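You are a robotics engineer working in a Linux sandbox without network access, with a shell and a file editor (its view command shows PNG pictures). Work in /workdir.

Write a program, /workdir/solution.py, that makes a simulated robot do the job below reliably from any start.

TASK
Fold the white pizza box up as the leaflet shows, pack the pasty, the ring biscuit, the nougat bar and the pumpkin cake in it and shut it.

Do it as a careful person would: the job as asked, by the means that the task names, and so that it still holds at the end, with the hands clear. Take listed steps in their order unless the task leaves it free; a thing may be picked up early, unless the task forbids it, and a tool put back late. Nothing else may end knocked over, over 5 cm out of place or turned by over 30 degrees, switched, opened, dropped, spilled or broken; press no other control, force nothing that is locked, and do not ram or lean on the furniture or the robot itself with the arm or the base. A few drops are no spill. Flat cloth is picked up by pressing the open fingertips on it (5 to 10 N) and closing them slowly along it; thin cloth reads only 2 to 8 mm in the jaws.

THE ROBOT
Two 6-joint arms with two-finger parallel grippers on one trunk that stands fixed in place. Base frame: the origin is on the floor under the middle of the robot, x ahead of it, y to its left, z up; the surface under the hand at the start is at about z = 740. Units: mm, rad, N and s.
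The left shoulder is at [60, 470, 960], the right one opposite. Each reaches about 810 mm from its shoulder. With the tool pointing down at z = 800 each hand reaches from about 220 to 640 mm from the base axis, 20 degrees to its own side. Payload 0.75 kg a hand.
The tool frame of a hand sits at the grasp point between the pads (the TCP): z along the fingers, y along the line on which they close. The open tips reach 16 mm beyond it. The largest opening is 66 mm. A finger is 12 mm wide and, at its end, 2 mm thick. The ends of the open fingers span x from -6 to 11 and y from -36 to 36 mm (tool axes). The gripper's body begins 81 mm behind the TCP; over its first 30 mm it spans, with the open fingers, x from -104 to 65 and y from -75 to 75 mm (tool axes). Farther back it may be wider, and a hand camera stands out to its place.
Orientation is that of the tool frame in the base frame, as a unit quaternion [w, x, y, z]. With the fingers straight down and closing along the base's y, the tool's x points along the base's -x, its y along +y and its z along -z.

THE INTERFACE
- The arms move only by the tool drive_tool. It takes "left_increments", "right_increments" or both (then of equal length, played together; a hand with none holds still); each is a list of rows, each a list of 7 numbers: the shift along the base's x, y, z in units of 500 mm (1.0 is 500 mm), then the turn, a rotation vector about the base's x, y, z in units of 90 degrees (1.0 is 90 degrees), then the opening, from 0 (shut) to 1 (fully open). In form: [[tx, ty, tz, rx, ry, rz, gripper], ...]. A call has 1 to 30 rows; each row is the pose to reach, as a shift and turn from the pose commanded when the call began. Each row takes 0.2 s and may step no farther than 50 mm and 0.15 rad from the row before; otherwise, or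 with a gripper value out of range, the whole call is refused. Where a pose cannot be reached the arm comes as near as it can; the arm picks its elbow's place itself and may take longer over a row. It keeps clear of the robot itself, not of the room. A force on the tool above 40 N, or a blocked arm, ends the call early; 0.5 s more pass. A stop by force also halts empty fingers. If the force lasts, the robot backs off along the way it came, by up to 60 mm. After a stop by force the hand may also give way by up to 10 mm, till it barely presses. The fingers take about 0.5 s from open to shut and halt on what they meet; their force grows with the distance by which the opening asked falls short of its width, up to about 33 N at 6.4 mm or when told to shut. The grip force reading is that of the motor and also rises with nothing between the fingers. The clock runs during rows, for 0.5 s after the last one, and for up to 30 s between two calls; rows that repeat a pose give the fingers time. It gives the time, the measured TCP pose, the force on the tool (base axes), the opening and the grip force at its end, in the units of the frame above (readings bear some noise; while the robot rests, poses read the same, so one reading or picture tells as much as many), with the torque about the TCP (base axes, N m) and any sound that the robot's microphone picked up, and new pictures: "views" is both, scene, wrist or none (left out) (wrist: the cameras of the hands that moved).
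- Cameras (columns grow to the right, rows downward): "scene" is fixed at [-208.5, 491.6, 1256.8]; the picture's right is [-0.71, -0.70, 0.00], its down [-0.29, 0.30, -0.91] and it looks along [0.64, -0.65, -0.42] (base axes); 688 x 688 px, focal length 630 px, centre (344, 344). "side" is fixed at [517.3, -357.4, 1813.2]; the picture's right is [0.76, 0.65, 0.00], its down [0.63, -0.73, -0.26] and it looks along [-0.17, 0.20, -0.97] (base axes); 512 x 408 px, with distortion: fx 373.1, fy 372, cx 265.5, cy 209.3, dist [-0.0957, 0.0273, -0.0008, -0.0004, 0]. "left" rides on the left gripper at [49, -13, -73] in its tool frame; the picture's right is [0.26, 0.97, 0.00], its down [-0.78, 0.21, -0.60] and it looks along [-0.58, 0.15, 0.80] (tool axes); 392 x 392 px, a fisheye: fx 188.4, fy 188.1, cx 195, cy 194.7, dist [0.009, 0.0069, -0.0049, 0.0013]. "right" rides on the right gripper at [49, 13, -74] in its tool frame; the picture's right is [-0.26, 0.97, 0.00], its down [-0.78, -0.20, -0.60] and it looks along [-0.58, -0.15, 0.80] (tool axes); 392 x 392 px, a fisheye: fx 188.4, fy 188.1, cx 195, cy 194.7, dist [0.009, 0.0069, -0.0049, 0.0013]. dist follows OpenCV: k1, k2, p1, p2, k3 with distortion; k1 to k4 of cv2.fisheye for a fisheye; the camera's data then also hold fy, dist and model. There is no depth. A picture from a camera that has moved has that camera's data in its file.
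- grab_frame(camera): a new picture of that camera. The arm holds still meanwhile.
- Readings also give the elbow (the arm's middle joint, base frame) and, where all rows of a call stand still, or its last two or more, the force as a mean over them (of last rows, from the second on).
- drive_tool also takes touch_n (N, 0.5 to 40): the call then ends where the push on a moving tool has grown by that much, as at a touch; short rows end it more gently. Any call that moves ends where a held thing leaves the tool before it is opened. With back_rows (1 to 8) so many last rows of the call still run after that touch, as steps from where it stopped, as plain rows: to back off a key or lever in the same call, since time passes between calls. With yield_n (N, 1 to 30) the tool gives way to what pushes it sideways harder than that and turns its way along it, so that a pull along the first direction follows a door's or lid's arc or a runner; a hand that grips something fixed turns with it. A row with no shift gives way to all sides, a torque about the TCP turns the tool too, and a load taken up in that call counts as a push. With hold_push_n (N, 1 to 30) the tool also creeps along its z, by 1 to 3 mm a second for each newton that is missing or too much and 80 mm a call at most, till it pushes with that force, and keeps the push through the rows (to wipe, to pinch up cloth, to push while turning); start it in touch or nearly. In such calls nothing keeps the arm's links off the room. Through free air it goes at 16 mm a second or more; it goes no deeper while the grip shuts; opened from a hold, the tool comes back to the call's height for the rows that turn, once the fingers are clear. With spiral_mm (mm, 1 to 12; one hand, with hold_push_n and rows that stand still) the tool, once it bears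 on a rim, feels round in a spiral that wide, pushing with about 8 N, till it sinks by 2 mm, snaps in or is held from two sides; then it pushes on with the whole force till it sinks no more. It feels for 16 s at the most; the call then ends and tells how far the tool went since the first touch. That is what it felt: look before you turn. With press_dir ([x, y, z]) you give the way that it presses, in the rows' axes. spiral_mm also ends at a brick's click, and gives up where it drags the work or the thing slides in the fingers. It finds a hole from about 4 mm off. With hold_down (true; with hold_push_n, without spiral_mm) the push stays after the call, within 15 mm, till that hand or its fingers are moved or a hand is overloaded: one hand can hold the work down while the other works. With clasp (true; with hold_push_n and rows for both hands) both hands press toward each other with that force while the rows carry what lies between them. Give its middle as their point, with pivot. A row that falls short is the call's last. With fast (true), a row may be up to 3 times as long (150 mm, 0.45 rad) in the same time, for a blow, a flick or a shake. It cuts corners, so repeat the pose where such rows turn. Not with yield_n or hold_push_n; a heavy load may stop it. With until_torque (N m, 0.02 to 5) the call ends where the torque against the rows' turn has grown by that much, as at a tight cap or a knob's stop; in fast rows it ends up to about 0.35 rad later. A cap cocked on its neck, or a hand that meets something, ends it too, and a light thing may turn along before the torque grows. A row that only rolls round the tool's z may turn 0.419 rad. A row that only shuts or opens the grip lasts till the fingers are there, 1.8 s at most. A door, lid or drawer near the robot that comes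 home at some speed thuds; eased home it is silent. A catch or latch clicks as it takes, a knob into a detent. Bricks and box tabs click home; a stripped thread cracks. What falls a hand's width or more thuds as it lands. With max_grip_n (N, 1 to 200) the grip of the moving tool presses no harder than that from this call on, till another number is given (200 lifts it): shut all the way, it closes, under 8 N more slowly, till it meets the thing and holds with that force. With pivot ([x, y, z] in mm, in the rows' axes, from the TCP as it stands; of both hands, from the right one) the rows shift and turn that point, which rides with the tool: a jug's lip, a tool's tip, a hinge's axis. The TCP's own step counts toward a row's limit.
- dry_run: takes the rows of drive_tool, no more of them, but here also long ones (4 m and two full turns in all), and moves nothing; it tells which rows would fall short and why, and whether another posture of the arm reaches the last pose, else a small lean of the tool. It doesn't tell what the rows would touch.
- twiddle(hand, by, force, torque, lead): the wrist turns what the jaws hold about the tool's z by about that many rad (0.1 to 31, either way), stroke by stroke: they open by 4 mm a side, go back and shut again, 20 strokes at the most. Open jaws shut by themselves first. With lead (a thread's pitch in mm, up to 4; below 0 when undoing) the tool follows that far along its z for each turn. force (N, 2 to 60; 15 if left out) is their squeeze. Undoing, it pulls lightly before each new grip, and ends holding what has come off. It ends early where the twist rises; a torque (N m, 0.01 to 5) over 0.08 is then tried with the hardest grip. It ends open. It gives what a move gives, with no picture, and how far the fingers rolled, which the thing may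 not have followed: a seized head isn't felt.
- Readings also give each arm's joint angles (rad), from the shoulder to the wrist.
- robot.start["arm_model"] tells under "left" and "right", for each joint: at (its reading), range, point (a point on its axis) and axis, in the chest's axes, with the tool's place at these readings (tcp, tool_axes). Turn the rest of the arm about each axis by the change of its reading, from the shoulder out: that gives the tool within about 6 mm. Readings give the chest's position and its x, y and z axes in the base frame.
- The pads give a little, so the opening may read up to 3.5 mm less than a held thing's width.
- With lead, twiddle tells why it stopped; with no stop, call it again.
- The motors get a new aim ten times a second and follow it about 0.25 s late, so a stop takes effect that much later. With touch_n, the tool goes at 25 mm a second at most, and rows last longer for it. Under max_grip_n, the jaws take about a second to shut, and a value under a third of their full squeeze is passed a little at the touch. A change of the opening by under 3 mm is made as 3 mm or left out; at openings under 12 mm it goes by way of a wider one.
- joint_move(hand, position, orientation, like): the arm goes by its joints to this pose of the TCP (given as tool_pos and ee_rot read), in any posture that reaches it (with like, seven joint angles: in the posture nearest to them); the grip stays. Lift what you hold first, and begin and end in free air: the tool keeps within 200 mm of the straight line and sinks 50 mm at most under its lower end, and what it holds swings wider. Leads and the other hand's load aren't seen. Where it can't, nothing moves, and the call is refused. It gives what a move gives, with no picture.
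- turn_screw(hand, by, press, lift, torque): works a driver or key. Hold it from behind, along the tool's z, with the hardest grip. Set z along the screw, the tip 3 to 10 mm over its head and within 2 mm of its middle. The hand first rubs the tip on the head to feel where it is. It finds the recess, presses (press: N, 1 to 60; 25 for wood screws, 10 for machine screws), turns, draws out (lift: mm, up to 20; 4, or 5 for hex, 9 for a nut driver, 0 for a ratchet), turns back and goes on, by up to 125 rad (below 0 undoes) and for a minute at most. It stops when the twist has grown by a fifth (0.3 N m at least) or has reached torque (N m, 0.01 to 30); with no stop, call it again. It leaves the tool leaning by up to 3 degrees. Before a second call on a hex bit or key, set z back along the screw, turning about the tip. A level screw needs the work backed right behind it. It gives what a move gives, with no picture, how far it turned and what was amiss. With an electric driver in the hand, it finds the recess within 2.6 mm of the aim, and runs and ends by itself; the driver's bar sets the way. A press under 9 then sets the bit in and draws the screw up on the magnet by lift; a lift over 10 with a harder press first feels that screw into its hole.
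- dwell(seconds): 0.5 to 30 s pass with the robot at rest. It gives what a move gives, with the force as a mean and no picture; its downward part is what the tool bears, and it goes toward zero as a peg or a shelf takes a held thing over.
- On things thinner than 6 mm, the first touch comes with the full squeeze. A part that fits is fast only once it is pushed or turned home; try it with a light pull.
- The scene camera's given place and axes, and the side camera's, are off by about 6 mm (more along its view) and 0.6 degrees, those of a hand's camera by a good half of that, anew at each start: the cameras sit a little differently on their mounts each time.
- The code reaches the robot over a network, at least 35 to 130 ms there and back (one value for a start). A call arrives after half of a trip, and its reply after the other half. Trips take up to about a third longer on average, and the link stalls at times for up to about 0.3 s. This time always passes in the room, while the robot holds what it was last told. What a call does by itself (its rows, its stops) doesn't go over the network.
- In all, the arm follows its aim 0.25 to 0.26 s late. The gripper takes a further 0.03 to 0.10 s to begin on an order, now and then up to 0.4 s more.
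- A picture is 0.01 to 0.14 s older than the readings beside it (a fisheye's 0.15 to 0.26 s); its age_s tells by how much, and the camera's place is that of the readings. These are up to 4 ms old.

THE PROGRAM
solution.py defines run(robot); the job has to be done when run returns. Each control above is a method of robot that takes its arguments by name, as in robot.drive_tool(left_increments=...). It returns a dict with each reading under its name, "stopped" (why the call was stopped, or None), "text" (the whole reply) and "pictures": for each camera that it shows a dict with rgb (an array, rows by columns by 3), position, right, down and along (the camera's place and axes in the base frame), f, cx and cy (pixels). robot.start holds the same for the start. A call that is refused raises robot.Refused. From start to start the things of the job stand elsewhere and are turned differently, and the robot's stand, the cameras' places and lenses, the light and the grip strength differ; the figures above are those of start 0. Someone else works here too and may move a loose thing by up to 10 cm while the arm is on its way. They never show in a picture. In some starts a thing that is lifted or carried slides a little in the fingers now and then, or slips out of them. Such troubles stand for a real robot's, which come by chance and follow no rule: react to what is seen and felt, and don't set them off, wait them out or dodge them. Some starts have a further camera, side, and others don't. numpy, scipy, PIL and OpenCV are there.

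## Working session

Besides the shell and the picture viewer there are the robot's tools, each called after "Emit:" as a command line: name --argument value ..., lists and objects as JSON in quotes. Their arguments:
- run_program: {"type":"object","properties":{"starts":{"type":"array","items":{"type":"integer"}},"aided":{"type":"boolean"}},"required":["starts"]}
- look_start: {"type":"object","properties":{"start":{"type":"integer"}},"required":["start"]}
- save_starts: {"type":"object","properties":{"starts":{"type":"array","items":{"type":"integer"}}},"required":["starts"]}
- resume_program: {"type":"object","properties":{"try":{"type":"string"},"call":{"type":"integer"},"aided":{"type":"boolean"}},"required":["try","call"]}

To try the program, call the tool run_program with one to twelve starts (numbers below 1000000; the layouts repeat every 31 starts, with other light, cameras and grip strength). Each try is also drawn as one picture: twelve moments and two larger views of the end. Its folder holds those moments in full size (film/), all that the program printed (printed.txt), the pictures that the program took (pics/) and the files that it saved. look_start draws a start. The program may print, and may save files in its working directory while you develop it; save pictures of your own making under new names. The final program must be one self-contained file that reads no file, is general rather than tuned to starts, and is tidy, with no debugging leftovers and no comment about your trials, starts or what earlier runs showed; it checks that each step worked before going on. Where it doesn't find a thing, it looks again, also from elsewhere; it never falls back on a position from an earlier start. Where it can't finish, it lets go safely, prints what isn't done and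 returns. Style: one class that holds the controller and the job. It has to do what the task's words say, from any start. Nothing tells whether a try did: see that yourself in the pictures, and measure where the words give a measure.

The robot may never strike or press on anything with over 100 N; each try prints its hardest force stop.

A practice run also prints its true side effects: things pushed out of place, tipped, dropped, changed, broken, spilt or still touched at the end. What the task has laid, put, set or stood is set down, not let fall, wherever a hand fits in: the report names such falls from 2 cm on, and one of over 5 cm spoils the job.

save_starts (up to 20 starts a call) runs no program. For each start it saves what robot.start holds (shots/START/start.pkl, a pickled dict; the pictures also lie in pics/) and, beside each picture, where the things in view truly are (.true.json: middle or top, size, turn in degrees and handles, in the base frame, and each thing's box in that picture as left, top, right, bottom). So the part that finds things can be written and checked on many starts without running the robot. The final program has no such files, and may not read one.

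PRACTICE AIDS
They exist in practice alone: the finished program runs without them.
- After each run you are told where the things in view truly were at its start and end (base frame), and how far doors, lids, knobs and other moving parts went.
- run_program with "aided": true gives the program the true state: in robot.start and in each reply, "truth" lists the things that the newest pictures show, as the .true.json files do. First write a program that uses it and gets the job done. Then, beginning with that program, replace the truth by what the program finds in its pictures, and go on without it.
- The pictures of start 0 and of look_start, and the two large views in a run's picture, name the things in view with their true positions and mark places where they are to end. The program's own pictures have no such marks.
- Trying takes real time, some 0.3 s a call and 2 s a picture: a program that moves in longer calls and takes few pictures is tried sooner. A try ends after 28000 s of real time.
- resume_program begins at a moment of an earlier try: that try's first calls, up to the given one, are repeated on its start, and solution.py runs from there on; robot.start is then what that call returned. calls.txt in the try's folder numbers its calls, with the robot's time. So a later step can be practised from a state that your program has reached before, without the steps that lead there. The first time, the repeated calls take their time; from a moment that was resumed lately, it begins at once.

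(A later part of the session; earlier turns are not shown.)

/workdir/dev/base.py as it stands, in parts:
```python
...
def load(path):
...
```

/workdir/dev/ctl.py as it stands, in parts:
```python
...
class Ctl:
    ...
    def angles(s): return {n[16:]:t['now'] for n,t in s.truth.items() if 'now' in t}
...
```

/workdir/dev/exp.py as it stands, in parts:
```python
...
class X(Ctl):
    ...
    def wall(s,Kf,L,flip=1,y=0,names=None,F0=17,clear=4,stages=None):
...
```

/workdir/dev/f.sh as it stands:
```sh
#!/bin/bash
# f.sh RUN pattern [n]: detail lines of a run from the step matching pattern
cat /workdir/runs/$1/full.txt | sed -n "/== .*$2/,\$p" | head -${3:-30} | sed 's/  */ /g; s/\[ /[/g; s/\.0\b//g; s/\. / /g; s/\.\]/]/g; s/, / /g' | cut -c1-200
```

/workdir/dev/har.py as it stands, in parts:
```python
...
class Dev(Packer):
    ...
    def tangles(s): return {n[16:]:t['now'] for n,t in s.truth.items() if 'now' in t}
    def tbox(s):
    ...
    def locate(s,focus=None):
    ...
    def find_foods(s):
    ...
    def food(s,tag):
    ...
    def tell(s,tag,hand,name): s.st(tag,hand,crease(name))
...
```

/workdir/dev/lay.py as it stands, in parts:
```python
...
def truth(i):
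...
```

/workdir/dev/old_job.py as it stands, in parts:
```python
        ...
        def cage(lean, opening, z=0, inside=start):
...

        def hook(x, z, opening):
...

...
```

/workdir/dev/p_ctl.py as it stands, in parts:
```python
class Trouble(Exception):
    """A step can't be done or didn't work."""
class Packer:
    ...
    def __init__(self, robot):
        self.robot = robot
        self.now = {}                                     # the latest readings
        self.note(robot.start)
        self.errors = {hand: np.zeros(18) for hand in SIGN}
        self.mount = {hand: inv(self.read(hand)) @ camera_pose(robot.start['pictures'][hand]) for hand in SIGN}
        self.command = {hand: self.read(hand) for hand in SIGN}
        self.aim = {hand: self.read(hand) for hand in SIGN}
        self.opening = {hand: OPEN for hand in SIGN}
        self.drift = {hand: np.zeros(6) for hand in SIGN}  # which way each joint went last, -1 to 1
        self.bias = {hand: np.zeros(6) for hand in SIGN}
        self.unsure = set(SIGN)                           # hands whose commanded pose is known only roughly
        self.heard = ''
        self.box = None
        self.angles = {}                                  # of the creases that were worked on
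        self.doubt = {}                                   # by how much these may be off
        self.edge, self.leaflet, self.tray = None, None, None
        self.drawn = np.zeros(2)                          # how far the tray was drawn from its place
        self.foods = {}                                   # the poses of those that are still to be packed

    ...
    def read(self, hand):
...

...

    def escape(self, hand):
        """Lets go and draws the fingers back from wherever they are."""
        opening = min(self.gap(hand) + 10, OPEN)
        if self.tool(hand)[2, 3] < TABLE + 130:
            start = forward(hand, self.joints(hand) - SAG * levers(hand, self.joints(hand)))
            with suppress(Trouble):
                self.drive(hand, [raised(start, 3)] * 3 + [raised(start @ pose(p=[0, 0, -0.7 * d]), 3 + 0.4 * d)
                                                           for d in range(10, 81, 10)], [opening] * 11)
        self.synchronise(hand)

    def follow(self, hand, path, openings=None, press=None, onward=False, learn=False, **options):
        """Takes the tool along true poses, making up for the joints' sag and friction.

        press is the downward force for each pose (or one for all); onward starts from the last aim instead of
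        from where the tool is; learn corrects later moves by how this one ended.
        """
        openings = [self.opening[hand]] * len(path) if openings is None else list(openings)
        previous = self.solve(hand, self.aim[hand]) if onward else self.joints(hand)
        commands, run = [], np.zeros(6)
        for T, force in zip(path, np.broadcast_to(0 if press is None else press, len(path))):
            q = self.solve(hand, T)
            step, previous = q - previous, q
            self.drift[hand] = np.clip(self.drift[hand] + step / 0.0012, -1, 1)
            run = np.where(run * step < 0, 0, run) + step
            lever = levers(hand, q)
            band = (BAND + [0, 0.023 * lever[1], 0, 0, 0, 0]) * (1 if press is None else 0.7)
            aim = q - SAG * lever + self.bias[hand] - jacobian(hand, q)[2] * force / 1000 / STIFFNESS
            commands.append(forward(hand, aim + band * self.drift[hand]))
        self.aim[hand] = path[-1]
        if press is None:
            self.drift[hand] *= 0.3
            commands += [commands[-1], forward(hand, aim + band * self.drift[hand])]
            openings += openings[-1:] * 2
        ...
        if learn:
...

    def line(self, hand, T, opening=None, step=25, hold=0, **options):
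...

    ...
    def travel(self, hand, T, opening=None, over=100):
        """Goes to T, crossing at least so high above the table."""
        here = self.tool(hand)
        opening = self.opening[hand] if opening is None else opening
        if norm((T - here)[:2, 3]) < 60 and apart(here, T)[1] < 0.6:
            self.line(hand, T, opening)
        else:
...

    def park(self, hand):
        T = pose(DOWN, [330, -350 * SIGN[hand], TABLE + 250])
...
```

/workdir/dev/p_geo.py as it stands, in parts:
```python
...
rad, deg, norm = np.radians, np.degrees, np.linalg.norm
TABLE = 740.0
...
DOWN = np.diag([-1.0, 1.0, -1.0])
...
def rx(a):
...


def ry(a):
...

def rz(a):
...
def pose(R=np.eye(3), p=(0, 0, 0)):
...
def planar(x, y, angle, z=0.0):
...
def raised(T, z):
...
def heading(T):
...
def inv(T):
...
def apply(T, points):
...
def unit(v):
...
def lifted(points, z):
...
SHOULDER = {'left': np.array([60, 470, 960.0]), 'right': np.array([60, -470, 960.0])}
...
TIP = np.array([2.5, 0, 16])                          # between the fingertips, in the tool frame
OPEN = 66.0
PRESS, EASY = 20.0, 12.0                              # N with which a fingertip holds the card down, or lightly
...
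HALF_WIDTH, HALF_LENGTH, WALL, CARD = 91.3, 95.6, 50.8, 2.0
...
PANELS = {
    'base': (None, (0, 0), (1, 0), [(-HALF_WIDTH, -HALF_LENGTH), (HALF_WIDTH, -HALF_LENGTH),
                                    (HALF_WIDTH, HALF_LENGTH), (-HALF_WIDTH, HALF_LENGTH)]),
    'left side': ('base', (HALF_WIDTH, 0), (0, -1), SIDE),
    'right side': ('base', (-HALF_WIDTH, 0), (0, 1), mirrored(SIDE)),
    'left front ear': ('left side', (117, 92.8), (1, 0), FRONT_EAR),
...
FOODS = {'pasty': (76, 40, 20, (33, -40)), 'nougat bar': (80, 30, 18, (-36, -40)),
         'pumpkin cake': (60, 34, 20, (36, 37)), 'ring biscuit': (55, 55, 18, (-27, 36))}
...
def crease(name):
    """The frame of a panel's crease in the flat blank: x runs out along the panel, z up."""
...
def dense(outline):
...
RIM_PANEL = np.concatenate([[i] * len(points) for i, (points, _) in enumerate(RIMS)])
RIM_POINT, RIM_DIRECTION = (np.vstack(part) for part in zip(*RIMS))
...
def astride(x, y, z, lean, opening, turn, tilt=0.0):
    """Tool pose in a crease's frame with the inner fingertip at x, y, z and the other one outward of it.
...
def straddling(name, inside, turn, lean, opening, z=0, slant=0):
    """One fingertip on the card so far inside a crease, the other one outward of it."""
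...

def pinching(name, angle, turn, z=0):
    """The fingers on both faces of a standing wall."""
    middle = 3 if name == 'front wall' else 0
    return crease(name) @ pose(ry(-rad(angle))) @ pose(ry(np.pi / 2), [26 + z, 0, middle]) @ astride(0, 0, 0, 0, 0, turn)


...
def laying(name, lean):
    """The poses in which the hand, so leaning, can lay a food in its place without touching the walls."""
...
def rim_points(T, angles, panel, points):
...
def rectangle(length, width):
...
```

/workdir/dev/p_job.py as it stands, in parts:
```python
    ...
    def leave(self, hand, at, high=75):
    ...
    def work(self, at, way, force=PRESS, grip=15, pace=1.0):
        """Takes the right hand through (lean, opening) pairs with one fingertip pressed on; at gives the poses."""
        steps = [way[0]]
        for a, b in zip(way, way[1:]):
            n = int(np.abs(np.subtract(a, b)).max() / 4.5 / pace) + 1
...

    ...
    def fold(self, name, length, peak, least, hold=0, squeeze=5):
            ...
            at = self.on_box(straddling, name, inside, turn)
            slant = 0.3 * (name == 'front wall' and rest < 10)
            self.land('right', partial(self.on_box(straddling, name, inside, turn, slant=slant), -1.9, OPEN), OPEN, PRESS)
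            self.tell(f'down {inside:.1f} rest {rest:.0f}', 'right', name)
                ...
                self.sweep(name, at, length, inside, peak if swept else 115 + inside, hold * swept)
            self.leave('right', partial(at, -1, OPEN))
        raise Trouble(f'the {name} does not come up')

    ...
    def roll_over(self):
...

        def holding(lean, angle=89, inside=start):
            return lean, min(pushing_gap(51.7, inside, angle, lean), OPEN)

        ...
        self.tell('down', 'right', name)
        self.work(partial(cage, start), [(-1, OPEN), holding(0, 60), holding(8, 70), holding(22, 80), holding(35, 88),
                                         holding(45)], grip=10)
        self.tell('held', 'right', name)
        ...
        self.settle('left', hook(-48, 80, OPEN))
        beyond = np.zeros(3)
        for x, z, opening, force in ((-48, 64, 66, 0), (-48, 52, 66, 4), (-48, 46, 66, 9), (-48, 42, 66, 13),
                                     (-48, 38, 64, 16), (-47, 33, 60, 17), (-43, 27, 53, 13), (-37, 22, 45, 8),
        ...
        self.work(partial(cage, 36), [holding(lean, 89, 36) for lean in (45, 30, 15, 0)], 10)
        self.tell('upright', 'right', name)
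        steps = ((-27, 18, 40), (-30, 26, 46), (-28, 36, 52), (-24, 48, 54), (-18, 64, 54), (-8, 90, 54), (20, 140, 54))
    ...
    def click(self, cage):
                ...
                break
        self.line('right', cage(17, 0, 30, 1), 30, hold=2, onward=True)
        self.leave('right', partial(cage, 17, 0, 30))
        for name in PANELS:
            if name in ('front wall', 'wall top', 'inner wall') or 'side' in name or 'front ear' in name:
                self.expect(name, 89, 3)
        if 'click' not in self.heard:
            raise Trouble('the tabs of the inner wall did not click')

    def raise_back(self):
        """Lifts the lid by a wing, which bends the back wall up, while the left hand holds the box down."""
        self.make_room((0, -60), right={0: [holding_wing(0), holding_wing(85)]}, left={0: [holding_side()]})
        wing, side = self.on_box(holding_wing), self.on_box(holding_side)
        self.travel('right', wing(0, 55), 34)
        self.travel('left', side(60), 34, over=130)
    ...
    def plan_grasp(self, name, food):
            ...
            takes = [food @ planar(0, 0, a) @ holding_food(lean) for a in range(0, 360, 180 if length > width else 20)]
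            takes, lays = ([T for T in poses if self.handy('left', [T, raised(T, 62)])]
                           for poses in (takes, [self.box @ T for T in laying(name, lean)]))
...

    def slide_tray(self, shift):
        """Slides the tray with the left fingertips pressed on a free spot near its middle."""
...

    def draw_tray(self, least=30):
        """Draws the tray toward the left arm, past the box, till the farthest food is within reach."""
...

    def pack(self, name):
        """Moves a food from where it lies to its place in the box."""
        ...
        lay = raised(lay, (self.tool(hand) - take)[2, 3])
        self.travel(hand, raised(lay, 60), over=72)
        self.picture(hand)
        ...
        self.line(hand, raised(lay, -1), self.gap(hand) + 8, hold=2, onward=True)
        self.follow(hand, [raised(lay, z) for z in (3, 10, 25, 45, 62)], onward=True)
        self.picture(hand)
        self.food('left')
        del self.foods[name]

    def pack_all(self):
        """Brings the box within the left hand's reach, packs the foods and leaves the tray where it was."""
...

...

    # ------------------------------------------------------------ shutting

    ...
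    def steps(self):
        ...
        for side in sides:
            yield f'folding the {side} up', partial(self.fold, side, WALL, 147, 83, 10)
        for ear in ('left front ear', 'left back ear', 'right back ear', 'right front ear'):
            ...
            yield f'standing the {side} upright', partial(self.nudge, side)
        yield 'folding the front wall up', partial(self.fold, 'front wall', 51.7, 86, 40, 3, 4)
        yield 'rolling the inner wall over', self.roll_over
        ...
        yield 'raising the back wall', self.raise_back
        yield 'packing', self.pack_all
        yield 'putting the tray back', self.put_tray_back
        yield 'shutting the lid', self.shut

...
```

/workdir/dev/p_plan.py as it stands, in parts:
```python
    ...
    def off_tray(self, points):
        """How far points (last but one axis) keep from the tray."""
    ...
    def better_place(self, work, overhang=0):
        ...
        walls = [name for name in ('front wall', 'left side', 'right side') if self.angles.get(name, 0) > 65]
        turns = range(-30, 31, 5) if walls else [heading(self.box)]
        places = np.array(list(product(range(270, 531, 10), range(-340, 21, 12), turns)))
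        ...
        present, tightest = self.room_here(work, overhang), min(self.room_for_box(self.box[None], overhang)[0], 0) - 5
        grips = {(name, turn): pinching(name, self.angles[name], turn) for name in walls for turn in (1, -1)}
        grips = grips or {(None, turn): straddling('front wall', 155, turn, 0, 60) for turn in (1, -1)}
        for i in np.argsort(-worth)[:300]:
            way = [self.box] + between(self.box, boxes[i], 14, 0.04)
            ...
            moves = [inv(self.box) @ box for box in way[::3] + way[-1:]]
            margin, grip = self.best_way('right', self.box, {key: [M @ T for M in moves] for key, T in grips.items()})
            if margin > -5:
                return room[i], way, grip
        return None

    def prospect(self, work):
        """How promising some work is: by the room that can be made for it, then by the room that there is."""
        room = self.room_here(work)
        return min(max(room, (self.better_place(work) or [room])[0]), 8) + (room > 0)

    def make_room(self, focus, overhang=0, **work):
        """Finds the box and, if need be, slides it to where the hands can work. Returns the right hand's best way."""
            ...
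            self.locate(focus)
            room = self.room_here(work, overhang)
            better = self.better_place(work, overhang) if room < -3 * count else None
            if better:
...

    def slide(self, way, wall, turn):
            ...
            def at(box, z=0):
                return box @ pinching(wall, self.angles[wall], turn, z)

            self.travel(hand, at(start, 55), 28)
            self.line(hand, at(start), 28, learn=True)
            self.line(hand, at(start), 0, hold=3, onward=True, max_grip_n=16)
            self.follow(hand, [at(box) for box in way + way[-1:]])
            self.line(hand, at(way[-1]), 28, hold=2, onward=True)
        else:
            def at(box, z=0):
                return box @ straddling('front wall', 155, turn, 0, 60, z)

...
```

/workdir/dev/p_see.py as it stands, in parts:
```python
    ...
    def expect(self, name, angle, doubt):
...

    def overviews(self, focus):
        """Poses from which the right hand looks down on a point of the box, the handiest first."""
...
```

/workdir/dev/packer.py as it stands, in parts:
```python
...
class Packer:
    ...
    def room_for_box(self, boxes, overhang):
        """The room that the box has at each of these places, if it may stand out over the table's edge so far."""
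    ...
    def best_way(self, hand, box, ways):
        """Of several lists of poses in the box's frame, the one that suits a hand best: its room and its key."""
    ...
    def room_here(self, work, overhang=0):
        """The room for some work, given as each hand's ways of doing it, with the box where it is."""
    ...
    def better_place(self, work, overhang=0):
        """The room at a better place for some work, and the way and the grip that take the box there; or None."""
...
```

```bash
cd /workdir; for r in 092_start11 092_start17 092_start30; do echo $r; grep -B3 -A4 -E "STOP (267|262|305) " runs/$r/full.txt | sed 's/  */ /g; s/\[ /[/g; s/\.0\b//g; s/\. / /g; s/\.\]/]/g; s/, / /g; s/box.*//' | cut -c1-150;  done; for r in 092_start11:428 092_start17:87 092_start30:169; do grep -B2 "STOP ${r#*:} " runs/${r%:*}/full.txt | sed 's/  */ /g; s/\[ /[/g; s/\.0\b//g; s/\. / /g; s/\.\]/]/g; s/, / /g; s/box.*//' | cut -c1-150; done
```

```text
092_start11
# FolLefBacEarIn 253 t605 Ls72 Rs85 Lf88 Rf-1 Lb91 Rb-1
== folding the right back ear in
ear down [-234.4 102.5 5.5] [-228.5 36.8 1.8] g 66.1 0 F [7 1 8] Ls72 Rs85 Lf88? Rf-1 Lb91 Rb-1 
STOP 267 row 9 (right hand): F at 44 N 
again 267 the right hand was held up
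ear down [-234.5 102.7 5.6] [-229 36.9 1.8] g 66.1 0.2 F [3 -2 6] Ls72 Rs85 Lf88? Rf-1 Lb91 Rb24 
ear peak [-231.7 36.2 1.6] [-171.2 56.8 5.4] g 64 1.1 F [6 -1 13] Ls72 Rs79 Lf87 Rf-1? Lb90 Rb143 
# FolRigBacEarIn 289 t682 Ls72 Rs76 Lf87 Rf-1 Lb90 Rb82
092_start17
# FolLefBacEarIn 249 t620 Ls73 Rs84 Lf86 Rf-1 Lb88 Rb-1
== folding the right back ear in
ear down [-234.4 102.7 6.1] [-228.7 37.4 2.5] g 65.7 0.5 F [4 2 16] Ls73 Rs84 Lf86? Rf-1 Lb88 Rb-1 
STOP 262 row 7 (right hand): F at 47 N 
again 262 the right hand was held up
ear down [-235.3 102.6 6.1] [-229 36.9 2.6] g 66 0.7 F [7 2 14] Ls73 Rs85 Lf86? Rf-1 Lb87 Rb23 
ear peak [-230.9 33.2 2.6] [-169.8 53.2 6.4] g 64.4 0.2 F [-0 -2 29] Ls73 Rs81 Lf86 Rf-1? Lb87 Rb143 
# FolRigBacEarIn 282 t696 Ls73 Rs76 Lf86 Rf-1 Lb87 Rb83
092_start30
# FolLefBacEarIn 286 t692 Ls73 Rs85 Lf87 Rf-7 Lb89 Rb-7
== folding the right back ear in
ear down [-234.6 102.2 6.1] [-228.5 36.6 2.8] g 66 0.4 F [5 1 13] Ls73 Rs86 Lf87? Rf-7 Lb89 Rb14 
STOP 305 row 11 (right hand): F at 47 N 
again 305 the right hand was held up
ear down [-234.5 102.5 6.6] [-228.6 36.9 2.7] g 66 0.1 F [2 1 6] Ls73 Rs86 Lf87? Rf-7 Lb89 Rb32 
ear peak [-230.2 33 2.9] [-169.2 53.6 6.7] g 64.5 0.6 F [-2 -3 23] Ls73 Rs81 Lf87 Rf-7? Lb89 Rb144 
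# FolRigBacEarIn 324 t778 Ls73 Rs77 Lf87 Rf-7 Lb89 Rb84
roll 12 61.6 [-10.1 0.3 1.7] [49.5 0.3 14.5] g 60.9 7.9 F [6 7 14] Ls86 Rs85 Lf88 Rf90 F18 A92 B2 
roll 48 57.7 [-10.7 0.5 2.4] [26.7 0.2 43.5] g 55.6 2.5 F [-1 -2 23] Ls86 Rs85 Lf88 Rf90 F60 A93 B2 
STOP 428 row 2 (right hand): F at 40 N 
close 60.9 [-9.4 0.3 2.7] [49.7 0.2 0.9] g 59.1 0 F [6 3 18] Ls10 Rs0 Lf0 Rf0? Lb0 Rb0? 
roll 48 53.8 [-10.4 -0.1 3.6] [24.3 0.3 42.1] g 51.8 3.8 F [2 1 22] Ls69 Rs0 Lf0 Rf0 Lb0 Rb0? 
STOP 87 row 2 (right hand): F at 40 N 
roll 12 58.9 [-10.2 0.2 3.5] [46.7 0.3 15.6] g 58.2 10 F [-6 -5 26] Ls85 Rs19 Lf-5 Rf0 Lb-5 Rb0 
roll 48 55.6 [-6.3 -0.6 4.8] [27.1 -0.6 43 ] g 50.7 3.9 F [-7 -2 23] Ls85 Rs58 Lf-5 Rf0 Lb-5 Rb0 
STOP 169 row 2 (right hand): F at 40 N 
```

```bash
cd /workdir; bx(){ dev/f.sh $1 "$2" $3 | sed -E 's/^([a-z]+ ?[0-9]*)[^[]*\[([^]]*)\].* g ([0-9.]+).*\] (.*) box \[(.*)\] (.*)/\1 |\4| \5 \6/' | sed -E 's/Lf.*Rb-?[0-9]+\??//; s/Ls.*Rf[0-9]+\??//' | tr '\n' ';'; echo; echo; }; bx 092_start17 "left side up" 24; bx 092_start30 "right side up" 12; bx 092_start3 "front wall up" 16; dev/f.sh 092_start3 packing 40 | cut -c1-150
```

```text
== folding the left side up;move [353 -249] -7 [340 -196] -7 None;down 11 |Ls0 Rs0 | 342.6 -208.1 -6;close 62 |Ls0 Rs0 | 342.9 -208.4 -6;roll 12 |Ls18 Rs0 | 342.9 -208.4 -6;roll 48 |Ls9 Rs0 | 343 -208.5 -6;down 11 |Ls9 Rs0 | 341.6 -209.8 -6;close 60 |Ls10 Rs0 | 340.9 -210  -6;roll 48 |Ls69 Rs0 | 340.7 -210  -6;STOP 87 row 2 (right hand): F at 40 N ;again 87 the right hand was held up;down 18 |Ls31 Rs0 | 313.6 -208.4 -6;close 58 |Ls34 Rs0 | 313.6 -208.4 -6;roll 48 |Ls102 Rs0 | 313.4 -208.5 -6;down 29 |Ls50 Rs0 | 312.9 -209.2 -6;swept 18 |Ls136 Rs0 | 312.6 -209.4 -6;down 44 |Ls70 Rs0 | 310.9 -210  -6;swept 26 |Ls141 Rs0 | 310.1 -210.3 -6;# FolLefSidUp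 130 t320 Ls84 Rs0 ;== folding the right side up;move [308 -211] -6 [390 -136] -20 left side;down 11 |Ls83 Rs0 | 390 -138.9 -20;close 62 |Ls83 Rs0 | 389 -138.9 -20;roll 12 |Ls83 Rs17 | 389 -138.9 -20;

== folding the right side up;down 11 |Ls85 Rs0 | 388 -254.2 -6;close 62 |Ls85 Rs0 | 386.4 -254.4 -6;roll 12 |Ls85 Rs17 | 386.6 -254.4 -6;roll 48 |Ls85 Rs2 | 385.7 -254.4 -6;down 11 |Ls85 Rs2 | 385.8 -255  -6;close 61 |Ls85 Rs2 | 384.4 -255  -6;roll 12 |Ls85 Rs19 | 384.4 -255  -6;roll 48 |Ls85 Rs58 | 384.4 -255  -6;STOP 169 row 2 (right hand): F at 40 N ;again 169 the right hand was held up;down 15 |Ls84 Rs25 | 426 -239.6 -8;

== folding the front wall up;down 10 | F0 A86 B2| 422 -287.2 -2;close 62 | F0 A93 B1| 422 -287.2 -2;roll 12 | F17 A93 B1| 422 -287.2 -2;roll 48 | F59 A93 B1| 422 -287.2 -2;down 15 | F25 A86 B1| 420 -287.4 -2;close 59 | F25 A86 B1| 420 -287.4 -2;roll 43 | F86 A78 B1| 420 -287.4 -2;# FolFroWalUp 375 t894  F41 A78 B1;== rolling the inner wall over;move [420 -288] -2 [410 -196] 0 right side;down  | F40 A78 B1| 410.4 -193.6 0;STOP 393 row 17 (right hand): F at 40 N ;again 393 the right hand was held up;down  | F48 A74 B0| 407.6 -215.6 -1;held  | F91 A69 B0| 406.6 -216.6 -1;

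== packing
tray [555.7 37.9 740 ] [-93.8 57.5] [441.5 141.1] [451 138 744] -69
again 695 there is no room to work at the box
tray [493.4 98.6 740 ] [-93.8 57.5] [347.7 198.6] [360 193 744] -69
move [411 -196] 0 [380 -52] 15 right side
pumpkin cake gripped tip [261.7 162 748.2] lean 10 g 29.6 3.2 F [-1 2 -1] [262 160 754] -67 0 inbox [-59.7 234.5 14 ]
over tip [405.4 -6.9 808.1] lean 10 g 30.7 1.1 F [0 2 -1] [405 -5 814] 105 0 inbox [37 38.7 74 ]
left tip [407 -9.5 810.3] lean 11 g 38.9 0.1 F [3 -7 1] [405 -6 752] 105 0 inbox [36.7 37.7 12 ]
nougat bar gripped tip [318.6 173.7 747.5] lean 16 g 25.2 2.4 F [0 -0 0] [319 171 753] -72 0 inbox [-1.8 230.7 13 ]
over tip [355.3 -102.2 806.8] lean 16 g 25.5 3.8 F [-4 8 -1] [355 -99 812] 105 0 inbox [-35.1 -39.6 72 ]
left tip [356.5 -101.1 806 ] lean 16 g 33.7 0 F [0 -2 -0] [354 -101 777] 105 45 inbox [-36.6 -41.3 37 ]
ring biscuit gripped tip [375 212.5 746.4] lean 0 g 46.6 2.4 F [1 -0 -1] [375 211 753] -70 0 inbox [62.5 255.3 13 ]
over tip [341.9 -25.6 806.6] lean 0 g 46.6 1.8 F [-1 -1 0] [342 -28 813] -96 0 inbox [-29.8 32.4 73 ]
left tip [344.3 -24.3 807.2] lean 0 g 54.4 0 F [0 -3 -1] [344 -25 749] -97 0 inbox [-27.1 34.8 9 ]
pasty gripped tip [450.7 231.6 747 ] lean 21 g 35.5 1.9 F [1 -1 -0] [451 228 754] -65 0 inbox [140.3 252.5 14 ]
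STOP 790 row 27 (left hand): slip
over tip [421.1 -85.8 801.5] lean 21 g 0 19.5 F [-6 9 -0] [448 -44 777] 124 59 inbox [68.7 -9.9 37 ]
left tip [420.9 -82.9 801.5] lean 20 g 8.1 0.1 F [5 -6 0] [447 -44 776] 129 58 inbox [67.8 -9.6 36 ]
# Pac 797 t1794 K27 L-2 Lw95 Rw90 P56
== putting the tray back
move [419 -134] 27 [410 -196] -0 front wall
again 814 the tray is out of reach
again 821 the tray is out of reach
again 828 the tray is out of reach
TROUBLE 830 the tray is out of reach ['attempt' 'put_tray_back' 'slide_tray']
```

```bash
cd /workdir; python3 - <<'E'
import pickle,cv2,numpy as np
L=pickle.load(open('runs/092_start3/log.pkl','rb'))
P=[e for e in L if e['name']=='left' and e['n']>715]
print([e['n'] for e in P])
ims=[e['p']['rgb'] for e in P[-12:]]
m=np.vstack([np.hstack(ims[i:i+3]) for i in (3,9)])
cv2.imwrite('dev/v.png',m[...,::-1])
E
```

```text
[745, 750, 755, 758, 765, 770, 773, 779, 784, 786, 792, 797]
```

View /workdir/dev/v.png

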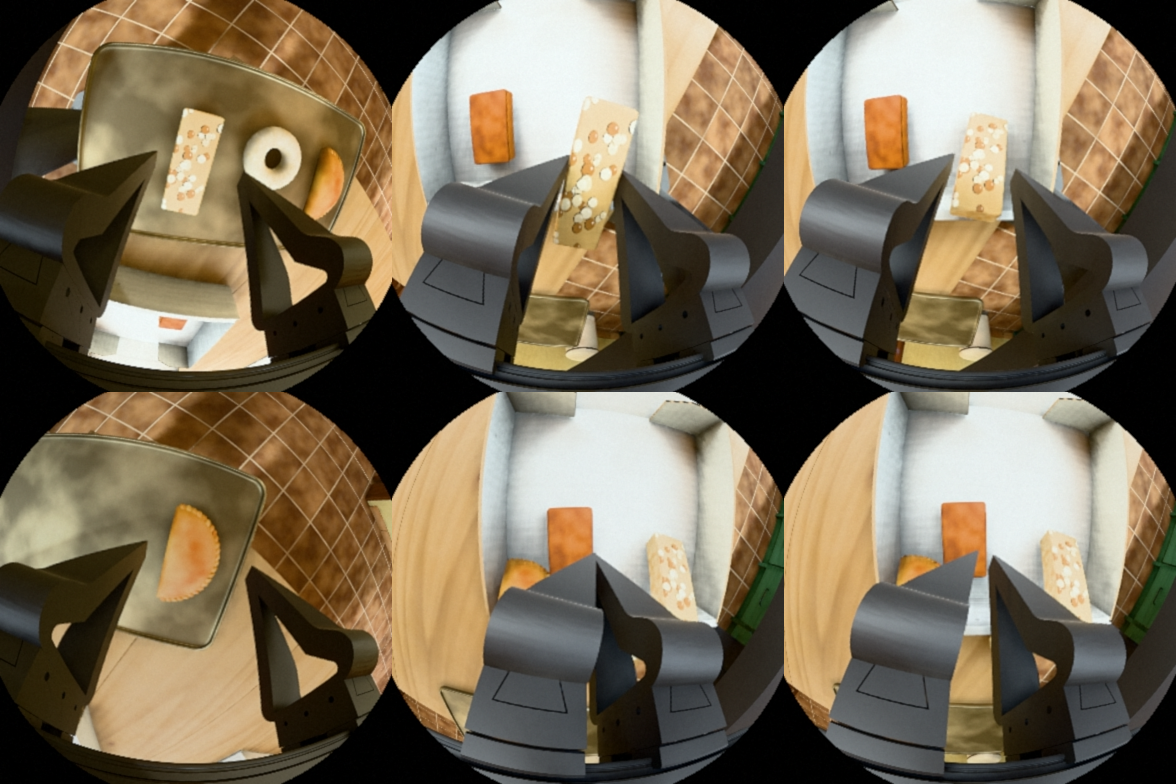

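```bash
cd /workdir; python3 - <<'E'
import pickle,cv2,numpy as np
L=pickle.load(open('runs/092_start3/log.pkl','rb'))
for e in L:
    if 735<e['n']<802: t=e['truth'];print(e['n'],e['name'],e['tool'][e['name']][:3,3].round(),t['white pizza box']['centre'],t['white pizza box']['yaw'],t['white pizza box front wall']['centre'],t['pumpkin cake']['centre'],t['pumpkin cake']['yaw'])
P=[e for e in L if e['n'] in(750,755)]
cv2.imwrite('dev/v.png',np.hstack([e['p']['rgb'] for e in P])[...,::-1])
E
sed -n 742,766p runs/092_start3/calls.txt | tr '\n' ';'; tail -5 runs/092_start3/printed.txt
```

```text
740 right [ 380.  -50. 1000.] [379.0, -52.0, 741.0] -165.0 [355.0, 41.0, 767.0] [262.0, 160.0, 754.0] -67.0
742 right [380. -51. 998.] [379.0, -52.0, 741.0] -165.0 [355.0, 41.0, 767.0] [262.0, 160.0, 754.0] -67.0
745 left [263. 157. 811.] [379.0, -52.0, 741.0] -165.0 [355.0, 41.0, 767.0] [262.0, 160.0, 754.0] -67.0
750 left [404.  -2. 823.] [379.0, -52.0, 741.0] -165.0 [355.0, 41.0, 767.0] [405.0, -5.0, 814.0] 105.0
755 left [406.  -4. 826.] [379.0, -52.0, 741.0] -165.0 [355.0, 41.0, 767.0] [405.0, -6.0, 752.0] 105.0
758 left [321. 170. 812.] [379.0, -52.0, 741.0] -165.0 [355.0, 41.0, 767.0] [405.0, -6.0, 752.0] 105.0
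765 left [354. -96. 822.] [423.0, -140.0, 741.0] -151.0 [378.0, -55.0, 767.0] [437.0, -89.0, 752.0] 119.0
770 left [355. -95. 821.] [419.0, -135.0, 741.0] -153.0 [375.0, -49.0, 767.0] [434.0, -85.0, 752.0] 117.0
773 left [379. 212. 810.] [419.0, -135.0, 741.0] -153.0 [375.0, -49.0, 767.0] [434.0, -85.0, 752.0] 117.0
779 left [343. -28. 823.] [419.0, -135.0, 741.0] -153.0 [375.0, -49.0, 767.0] [434.0, -85.0, 752.0] 117.0
784 left [345. -27. 823.] [419.0, -135.0, 741.0] -153.0 [375.0, -49.0, 767.0] [434.0, -85.0, 752.0] 117.0
786 left [456. 225. 811.] [419.0, -135.0, 741.0] -153.0 [375.0, -49.0, 767.0] [434.0, -85.0, 752.0] 117.0
792 left [419. -78. 816.] [419.0, -135.0, 741.0] -153.0 [376.0, -50.0, 767.0] [433.0, -86.0, 752.0] 119.0
797 left [419. -75. 816.] [419.0, -134.0, 741.0] -153.0 [375.0, -49.0, 767.0] [434.0, -87.0, 751.0] 120.0
800 right [378. -52. 999.] [419.0, -134.0, 741.0] -153.0 [375.0, -49.0, 767.0] [434.0, -87.0, 751.0] 120.0
742 1682.3 s grab_frame;743 1686.1 s drive_tool;744 1691.2 s drive_tool;745 1691.3 s grab_frame;746 1692.7 s drive_tool;747 1694.2 s drive_tool;748 1697.1 s drive_tool;749 1703.7 s drive_tool;750 1703.7 s grab_frame;751 1705.7 s drive_tool;752 1707.4 s drive_tool;753 1709.3 s drive_tool;754 1711.2 s drive_tool;755 1711.3 s grab_frame;756 1717.9 s drive_tool;757 1718.8 s drive_tool;758 1718.9 s grab_frame;759 1720.2 s drive_tool;760 1721.4 s drive_tool;761 1722.9 s drive_tool;762 1725.8 s drive_tool;763 1732.4 s drive_tool;764 1733.5 s drive_tool;765 1733.6 s grab_frame;766 1735.5 s drive_tool;
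```

```bash
cd /workdir; cat > dev/t17.py <<'E'
import sys,pickle; sys.path.insert(0,'/workdir/dev')
from har import *
class R: start={}
c=Dev(R,('092_start17',364));c.box=c.tbox();c.angles.update({k:v for k,v in c.tangles().items() if abs(v)>.5})
print(c.box[:2,3],heading(c.box),c.edge,c.leaflet[:2,3],heading(c.leaflet),c.truth['box leaflet'],{k:round(v) for k,v in c.angles.items()})
name='left side'
ways = {turn: [straddling(name, 32, turn, lean, 50) for lean in (-2, 16, 24, 32)] for turn in (1, -1)}
print(c.room_here({'right':ways}),c.room_for_box(c.box[None],0),c.best_way('right',c.box,ways))
for w in('left side','right side'):
    for t in(1,-1): print(w,t,c.best_way('right',c.box,{0:[pinching(w,c.angles[w],t)]}))
print(c.better_place({'right':ways}))
E
python3 dev/t17.py
```

```text
[ 396.1 -207.5] -2.983146043655554 155.8335063432447 [ 524.5 -150.5] -8.738273258055756 {'name': 'box leaflet', 'centre': [616.0, -167.0, 873.0], 'size': [420.0, 193.0, 265.0], 'yaw': -99.0, 'tilt': 0, 'foot_top_z': [740.0, 1005.0]} {'left side': 73, 'right back ear': 82, 'left front ear': 86, 'left back ear': 87, 'right side': 74, 'right front ear': 89, 'wall top': 87, 'inner wall': 2}
-13.908026582115141 [6.5] (np.float64(-13.908026582115141), 1)
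left side 1 (np.float64(-46.71274734621783), 0)
left side -1 (np.float64(-47.214132834880154), 0)
right side 1 (-inf, None)
right side -1 (np.float64(9.044318633069139), 0)
None
```

```bash
cd /workdir
python3 - <<'E'
p='dev/p_ctl.py';s=open(p).read()
a=s.index("    def escape(");b=s.index("    def follow(")
s=s[:a]+s[b:]
s=s.replace('''    def park(self''','''    def escape(self, hand):
        """Lets go and rises from wherever the hand is; if it leans on one fingertip, it stands up first."""
        T, gap = self.tool(hand), self.gap(hand)
        roll, opening = np.arcsin(T[2, 1]), min(gap + (20 if hand == 'right' else 10), OPEN)
        foot = apply(T, TIP - [0, np.sign(roll) * gap / 2, 0])
        with suppress(Trouble):
            if hand == 'right' and abs(roll) > 0.2 and foot[2] < TABLE + 9:
                openings, opening = np.linspace(gap, OPEN, 12), OPEN
                path = [pose(T[:3, :3] @ rx(-np.sign(T[2, 2]) * roll * s), foot) @ pose(p=[0, np.sign(roll) * g / 2, 0] - TIP)
                        for s, g in zip(np.linspace(0, 1, 12), openings)]
                self.follow(hand, path, openings, press=5)
        with suppress(Trouble):
            if T[2, 3] < TABLE + 130:
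                self.follow(hand, [raised(self.tool(hand), z) for z in (2, 2, 2, *range(10, 101, 15))], [opening] * 10)
        self.synchronise(hand)

    def park(self''')
s=s.replace('''        opening = self.opening[hand] if opening is None else opening
        if norm((T - here)''','''        opening = self.opening[hand] if opening is None else opening
        over = max(over, self.height() + 40) if hand == 'right' else over
        if norm((T - here)''')
s=s.replace("        self.foods = {}  ","        self.packed = set()\n        self.foods = {}  ")
open(p,'w').write(s)

p='dev/p_see.py';s=open(p).read()
s=s.replace('''    def overviews(''','''    def height(self):
        """How high the box stands."""
        return rim_points(np.eye(4), self.angles, RIM_PANEL, lifted(RIM_POINT, 1))[:, 2].max()

    def overviews(''')
open(p,'w').write(s)

p='dev/p_plan.py';s=open(p).read()
s=s.replace("turns = range(-30, 31, 5) if walls else [heading(self.box)]","turns = [heading(self.box), *(range(-30, 31, 5) if walls else [])]")
s=s.replace('''        grips = {(name, turn): pinching(name, self.angles[name], turn) for name in walls for turn in (1, -1)}
        grips = grips or {(None, turn): straddling('front wall', 155, turn, 0, 60) for turn in (1, -1)}
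''','''        pinches = {(name, turn): pinching(name, turn) for name in walls for turn in (1, -1)}
        drags = {(None, turn): straddling('front wall', 140, turn, 0, 60) for turn in (1, -1) if not self.packed}
''').replace('''            margin, grip = self.best_way('right', self.box, {key: [M @ T for M in moves] for key, T in grips.items()})
            if margin > -5:
                return room[i], way, grip
''','''            for grips in (pinches, drags if places[i, 2] == turns[0] else {}):
                margin, grip = self.best_way('right', self.box, {key: [M @ T for M in moves] for key, T in grips.items()})
                if margin > -5:
                    return room[i], way, grip
''')
s=s.replace("pinching(wall, self.angles[wall], turn, z)","pinching(wall, turn, z)").replace("straddling('front wall', 155, turn, 0, 60, z)","straddling('front wall', 140, turn, 0, 60, z)")
s=s.replace('''            self.travel(hand, at(start, 55), 28)
            self.line(hand, at(start), 28, learn=True)''','''            wide = np.interp(self.angles[wall], [66, 86], [48, 28])
            self.travel(hand, at(start, 55), wide)
            self.line(hand, at(start), wide, learn=True)''').replace("self.line(hand, at(way[-1]), 28, hold=2","self.line(hand, at(way[-1]), wide, hold=2")
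open(p,'w').write(s)

p='dev/p_geo.py';s=open(p).read()
s=s.replace('''def pinching(name, angle, turn, z=0):
    """The fingers on both faces of a standing wall."""
    middle = 3 if name == 'front wall' else 0
    return crease(name) @ pose(ry(-rad(angle))) @ pose(ry(np.pi / 2), [26 + z, 0, middle]) @ astride(0, 0, 0, 0, 0, turn)
''','''def pinching(name, turn, z=0):
    """The fingers on both faces of a standing wall."""
    if name == 'front wall':
        return crease(name) @ astride(-3, 0, 26 + z, 0, 0, turn)
    return crease(name) @ astride(0.1 * (26 + z), 0, 26 + z, -6, 0, turn)
''')
open(p,'w').write(s)

p='dev/p_job.py';s=open(p).read()
s=s.replace("        steps = [way[0]]\n","        steps = [way[0]] * 3\n")
s=s.replace("WALL, 147, 83, 10)","WALL, 143, 80, 10)").replace("51.7, 86, 40, 3, 4)","51.7, 81, 36, 3, 4)")
s=s.replace("slant=slant), -1.9, OPEN), OPEN, PRESS)","slant=slant), -1.9, OPEN), OPEN, PRESS, high)").replace("            self.leave('right', partial(at, -1, OPEN))\n        raise","            self.leave('right', partial(at, -1, OPEN), high)\n        raise")
s=s.replace("            slant = 0.3 * (name == 'front wall' and rest < 10)\n","            slant, high = 0.3 * (name == 'front wall' and rest < 10), 100 if name == 'front wall' else 75\n")
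s=s.replace("def holding(lean, angle=89, inside=start):","def holding(lean, angle, inside=start):")
s=s.replace('''[(-1, OPEN), holding(0, 60), holding(8, 70), holding(22, 80), holding(35, 88),
                                         holding(45)], grip=10)''','''[(-1, OPEN), holding(0, 58), holding(8, 68), holding(22, 76), holding(35, 82),
                                         holding(45, 85)], 17, 10)''')
a=s.index("        beyond = np.zeros(3)\n");b=s.index("        self.tell('upright'")
s=s[:a]+'''        beyond, force = np.zeros(3), 0
        for x, z, opening in ((-48, 64, 66), (-48, 52, 66), (-48, 45, 66), (-47, 39, 64), (-45, 33, 59), (-42, 28, 53),
                              (-37, 23, 45), (-30, 19, 37), (-25, 16, 31), (-23, 15, 29)):
            T = hook(x, z, opening)
            self.line('left', pose(p=beyond) @ T, opening, step=5, hold=1, press=force, onward=True, max_grip_n=20)
            lag = (self.tool('left') - T)[:3, 3]
            beyond[:2], force = np.clip(beyond - 0.5 * lag, -12, 12)[:2], np.clip(1.4 * (lag[2] - 2), 1, 17)
            self.tell(f'{x} {z} {force:.0f}', 'left', name)
        if lag[2] > 22:
            raise Trouble('the inner wall does not go down')
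        steps = [(inside, *holding(45, 87, inside)) for inside in np.linspace(start, 36, 5)]
        self.follow('right', [cage(*step) for step in steps], [step[2] for step in steps], press=4, onward=True)
        self.work(partial(cage, 36), [holding(lean, 88, 36) for lean in (45, 30, 15, 0)], 10)
'''+s[b:]
s=s.replace('''        self.line('right', cage(17, 0, 30, 1), 30, hold=2, onward=True)
        self.leave('right', partial(cage, 17, 0, 30))
        for name in PANELS:
            if name in ('front wall', 'wall top', 'inner wall') or 'side' in name or 'front ear' in name:
                self.expect(name, 89, 3)
        if 'click' not in self.heard:
            raise Trouble('the tabs of the inner wall did not click')
''','''        if 'click' not in self.heard:
            raise Trouble('the tabs of the inner wall did not click')
        self.line('right', cage(17, 0, 30, 1), 30, hold=2, onward=True)
        self.leave('right', partial(cage, 17, 0, 30))
        for name in PANELS:
            if name in ('front wall', 'wall top', 'inner wall') or 'side' in name or 'front ear' in name:
                self.expect(name, 89, 3)
''')
s=s.replace("raised(lay, 60), over=72)","raised(lay, 70), over=92)").replace("[T, raised(T, 62)]","[T, raised(T, 72)]").replace("(3, 10, 25, 45, 62)]","(3, 10, 25, 45, 70)]")
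s=s.replace("        del self.foods[name]\n","        del self.foods[name]\n        self.packed.add(name)\n")
a=s.index("    def draw_tray");b=s.index("    def pack(")
s=s[:a]+'''    def draw_tray(self, angles=(0, 15, 30, 45, 60), least=30):
        """Draws the tray toward the left arm, turning off by the first of these angles that keeps it in the clear."""
        way = max(((SHOULDER['left'] - food[:3, 3])[:2] for food in self.foods.values()), key=norm)
        rim = dense(apply(self.box, rectangle(2 * HALF_WIDTH, 2 * HALF_LENGTH)))
        for angle in angles:
            shift = rz(-rad(angle))[:2, :2] @ unit(way) * np.clip(norm(way) - 590, least, 130)
            if self.off_tray(rim - [*shift, 0]) > 8 and self.tray[0, 3] + shift[0] > self.edge + 90:
                break
        self.slide_tray(shift)

'''+s[b:]
a=s.index("    def pack_all");b=s.index("    # ------------------------------------------------------------ shutting")
s=s[:a]+'''    def bring_near(self):
        """Brings the box within the left hand's reach; the tray may have to give way."""
        ways = {sign: [T for name, food in FOODS.items() for T in laying(name, sign * (30 if food[3][1] < 0 else 21))
                       if T[1, 2] < 0] for sign in (1, -1)}
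        self.find_foods()
        self.locate((0, 0))
        if self.prospect({'left': ways}, 45) < 3:
            self.draw_tray((35, 50), 130)
        self.make_room((0, 0), 45, left=ways)
        self.park('right')

    def put_tray_back(self):
        """Takes the box out of the way and slides the tray to where it was."""
        if norm(self.drawn) > 20:
            present, self.tray = self.tray, planar(*-self.drawn, 0) @ self.tray
            try:
                self.make_room((0, 0), right={0: [pose(DOWN, [0, 0, 100])]})
            finally:
                self.tray = present
        while norm(self.drawn) > 20:
            self.slide_tray(-self.drawn / np.ceil(norm(self.drawn) / 135))

'''+s[b:]
s=s.replace("        yield 'packing', self.pack_all\n","""        yield 'bringing the box within reach', self.bring_near
        for name in sorted(self.foods, key=lambda name: norm(self.foods[name][:3, 3] - SHOULDER['left'])):
            yield f'packing the {name}', partial(self.pack, name)
""")
open(p,'w').write(s)
p='dev/p_plan.py';s=open(p).read()
s=s.replace("def prospect(self, work):","def prospect(self, work, overhang=0):").replace("room = self.room_here(work)\n","room = self.room_here(work, overhang)\n").replace("self.better_place(work) or","self.better_place(work, overhang) or")
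open(p,'w').write(s)
E
dev/build.sh; cat > dev/t18.py <<'E'
import sys,pickle; sys.path.insert(0,'/workdir/dev')
from har import *
class S(Packer):
    def __init__(s): s.T=planar(400,-200,20,TABLE)@straddling('left side',11,TURN,48,50);s.out=[]
    def tool(s,h): return s.T
    def gap(s,h): return 50
    def synchronise(s,h): pass
    def follow(s,h,path,op,**k): s.T=path[-1];print([np.round(apply(inv(planar(400,-200,20,TABLE))@path[i],TIP+[0,k*op[i]/2,0])) for i in(0,-1) for k in(1,-1)])
for TURN in(1,-1): S().escape('right')
E
python3 dev/t18.py
```

```text
[array([80., -0.,  2.]), array([114.,  -0.,  39.]), array([80., -0.,  2.]), array([146.,  -0.,   2.])]
[array([80., -0.,  4.]), array([146.,  -0.,   4.]), array([ 80.,  -0., 102.]), array([146.,  -0., 102.])]
[array([114.,  -0.,  39.]), array([80., -0.,  2.]), array([146.,  -0.,   2.]), array([80., -0.,  2.])]
[array([146.,  -0.,   4.]), array([80., -0.,  4.]), array([146.,  -0., 102.]), array([ 80.,  -0., 102.])]
```

```bash
cd /workdir; cat solution.py | tail -20; wc -l dev/*.py; cat dev/build.sh; ls runs | tail -8
```

```text
import sys; sys.path.insert(0,'/workdir/dev')
from har import *
@main
def run(robot):
    c=Dev(robot); c.look_round(c.calibrate()); c.gauge(); c.mark('cal'); c.go()
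   158 dev/base.py
    17 dev/cam.py
   113 dev/ctl.py
   100 dev/exp.py
    27 dev/geo.py
    98 dev/har.py
    13 dev/kin.py
    21 dev/lay.py
    18 dev/mont.py
   375 dev/old_job.py
   106 dev/ops.py
   207 dev/p_ctl.py
   654 dev/p_geo.py
   383 dev/p_job.py
   112 dev/p_plan.py
   158 dev/p_see.py
  1514 dev/packer.py
    12 dev/show.py
    11 dev/summ.py
    21 dev/t1.py
    15 dev/t10.py
    17 dev/t11.py
    13 dev/t12.py
     6 dev/t13.py
    25 dev/t14.py
     7 dev/t15.py
     6 dev/t16.py
    11 dev/t17.py
     9 dev/t18.py
    38 dev/t2.py
    14 dev/t3.py
    18 dev/t4.py
     9 dev/t5.py
    16 dev/t6.py
    17 dev/t7.py
    24 dev/t8.py
    20 dev/t9.py
    15 dev/v.py
  4398 total
#!/bin/bash
cd /workdir/dev; cat p_geo.py p_ctl.py p_see.py p_plan.py p_job.py > packer.py; python3 -c "import packer"
091_start11
091_start13
091_start30
092_start1
092_start11
092_start17
092_start3
092_start30
```

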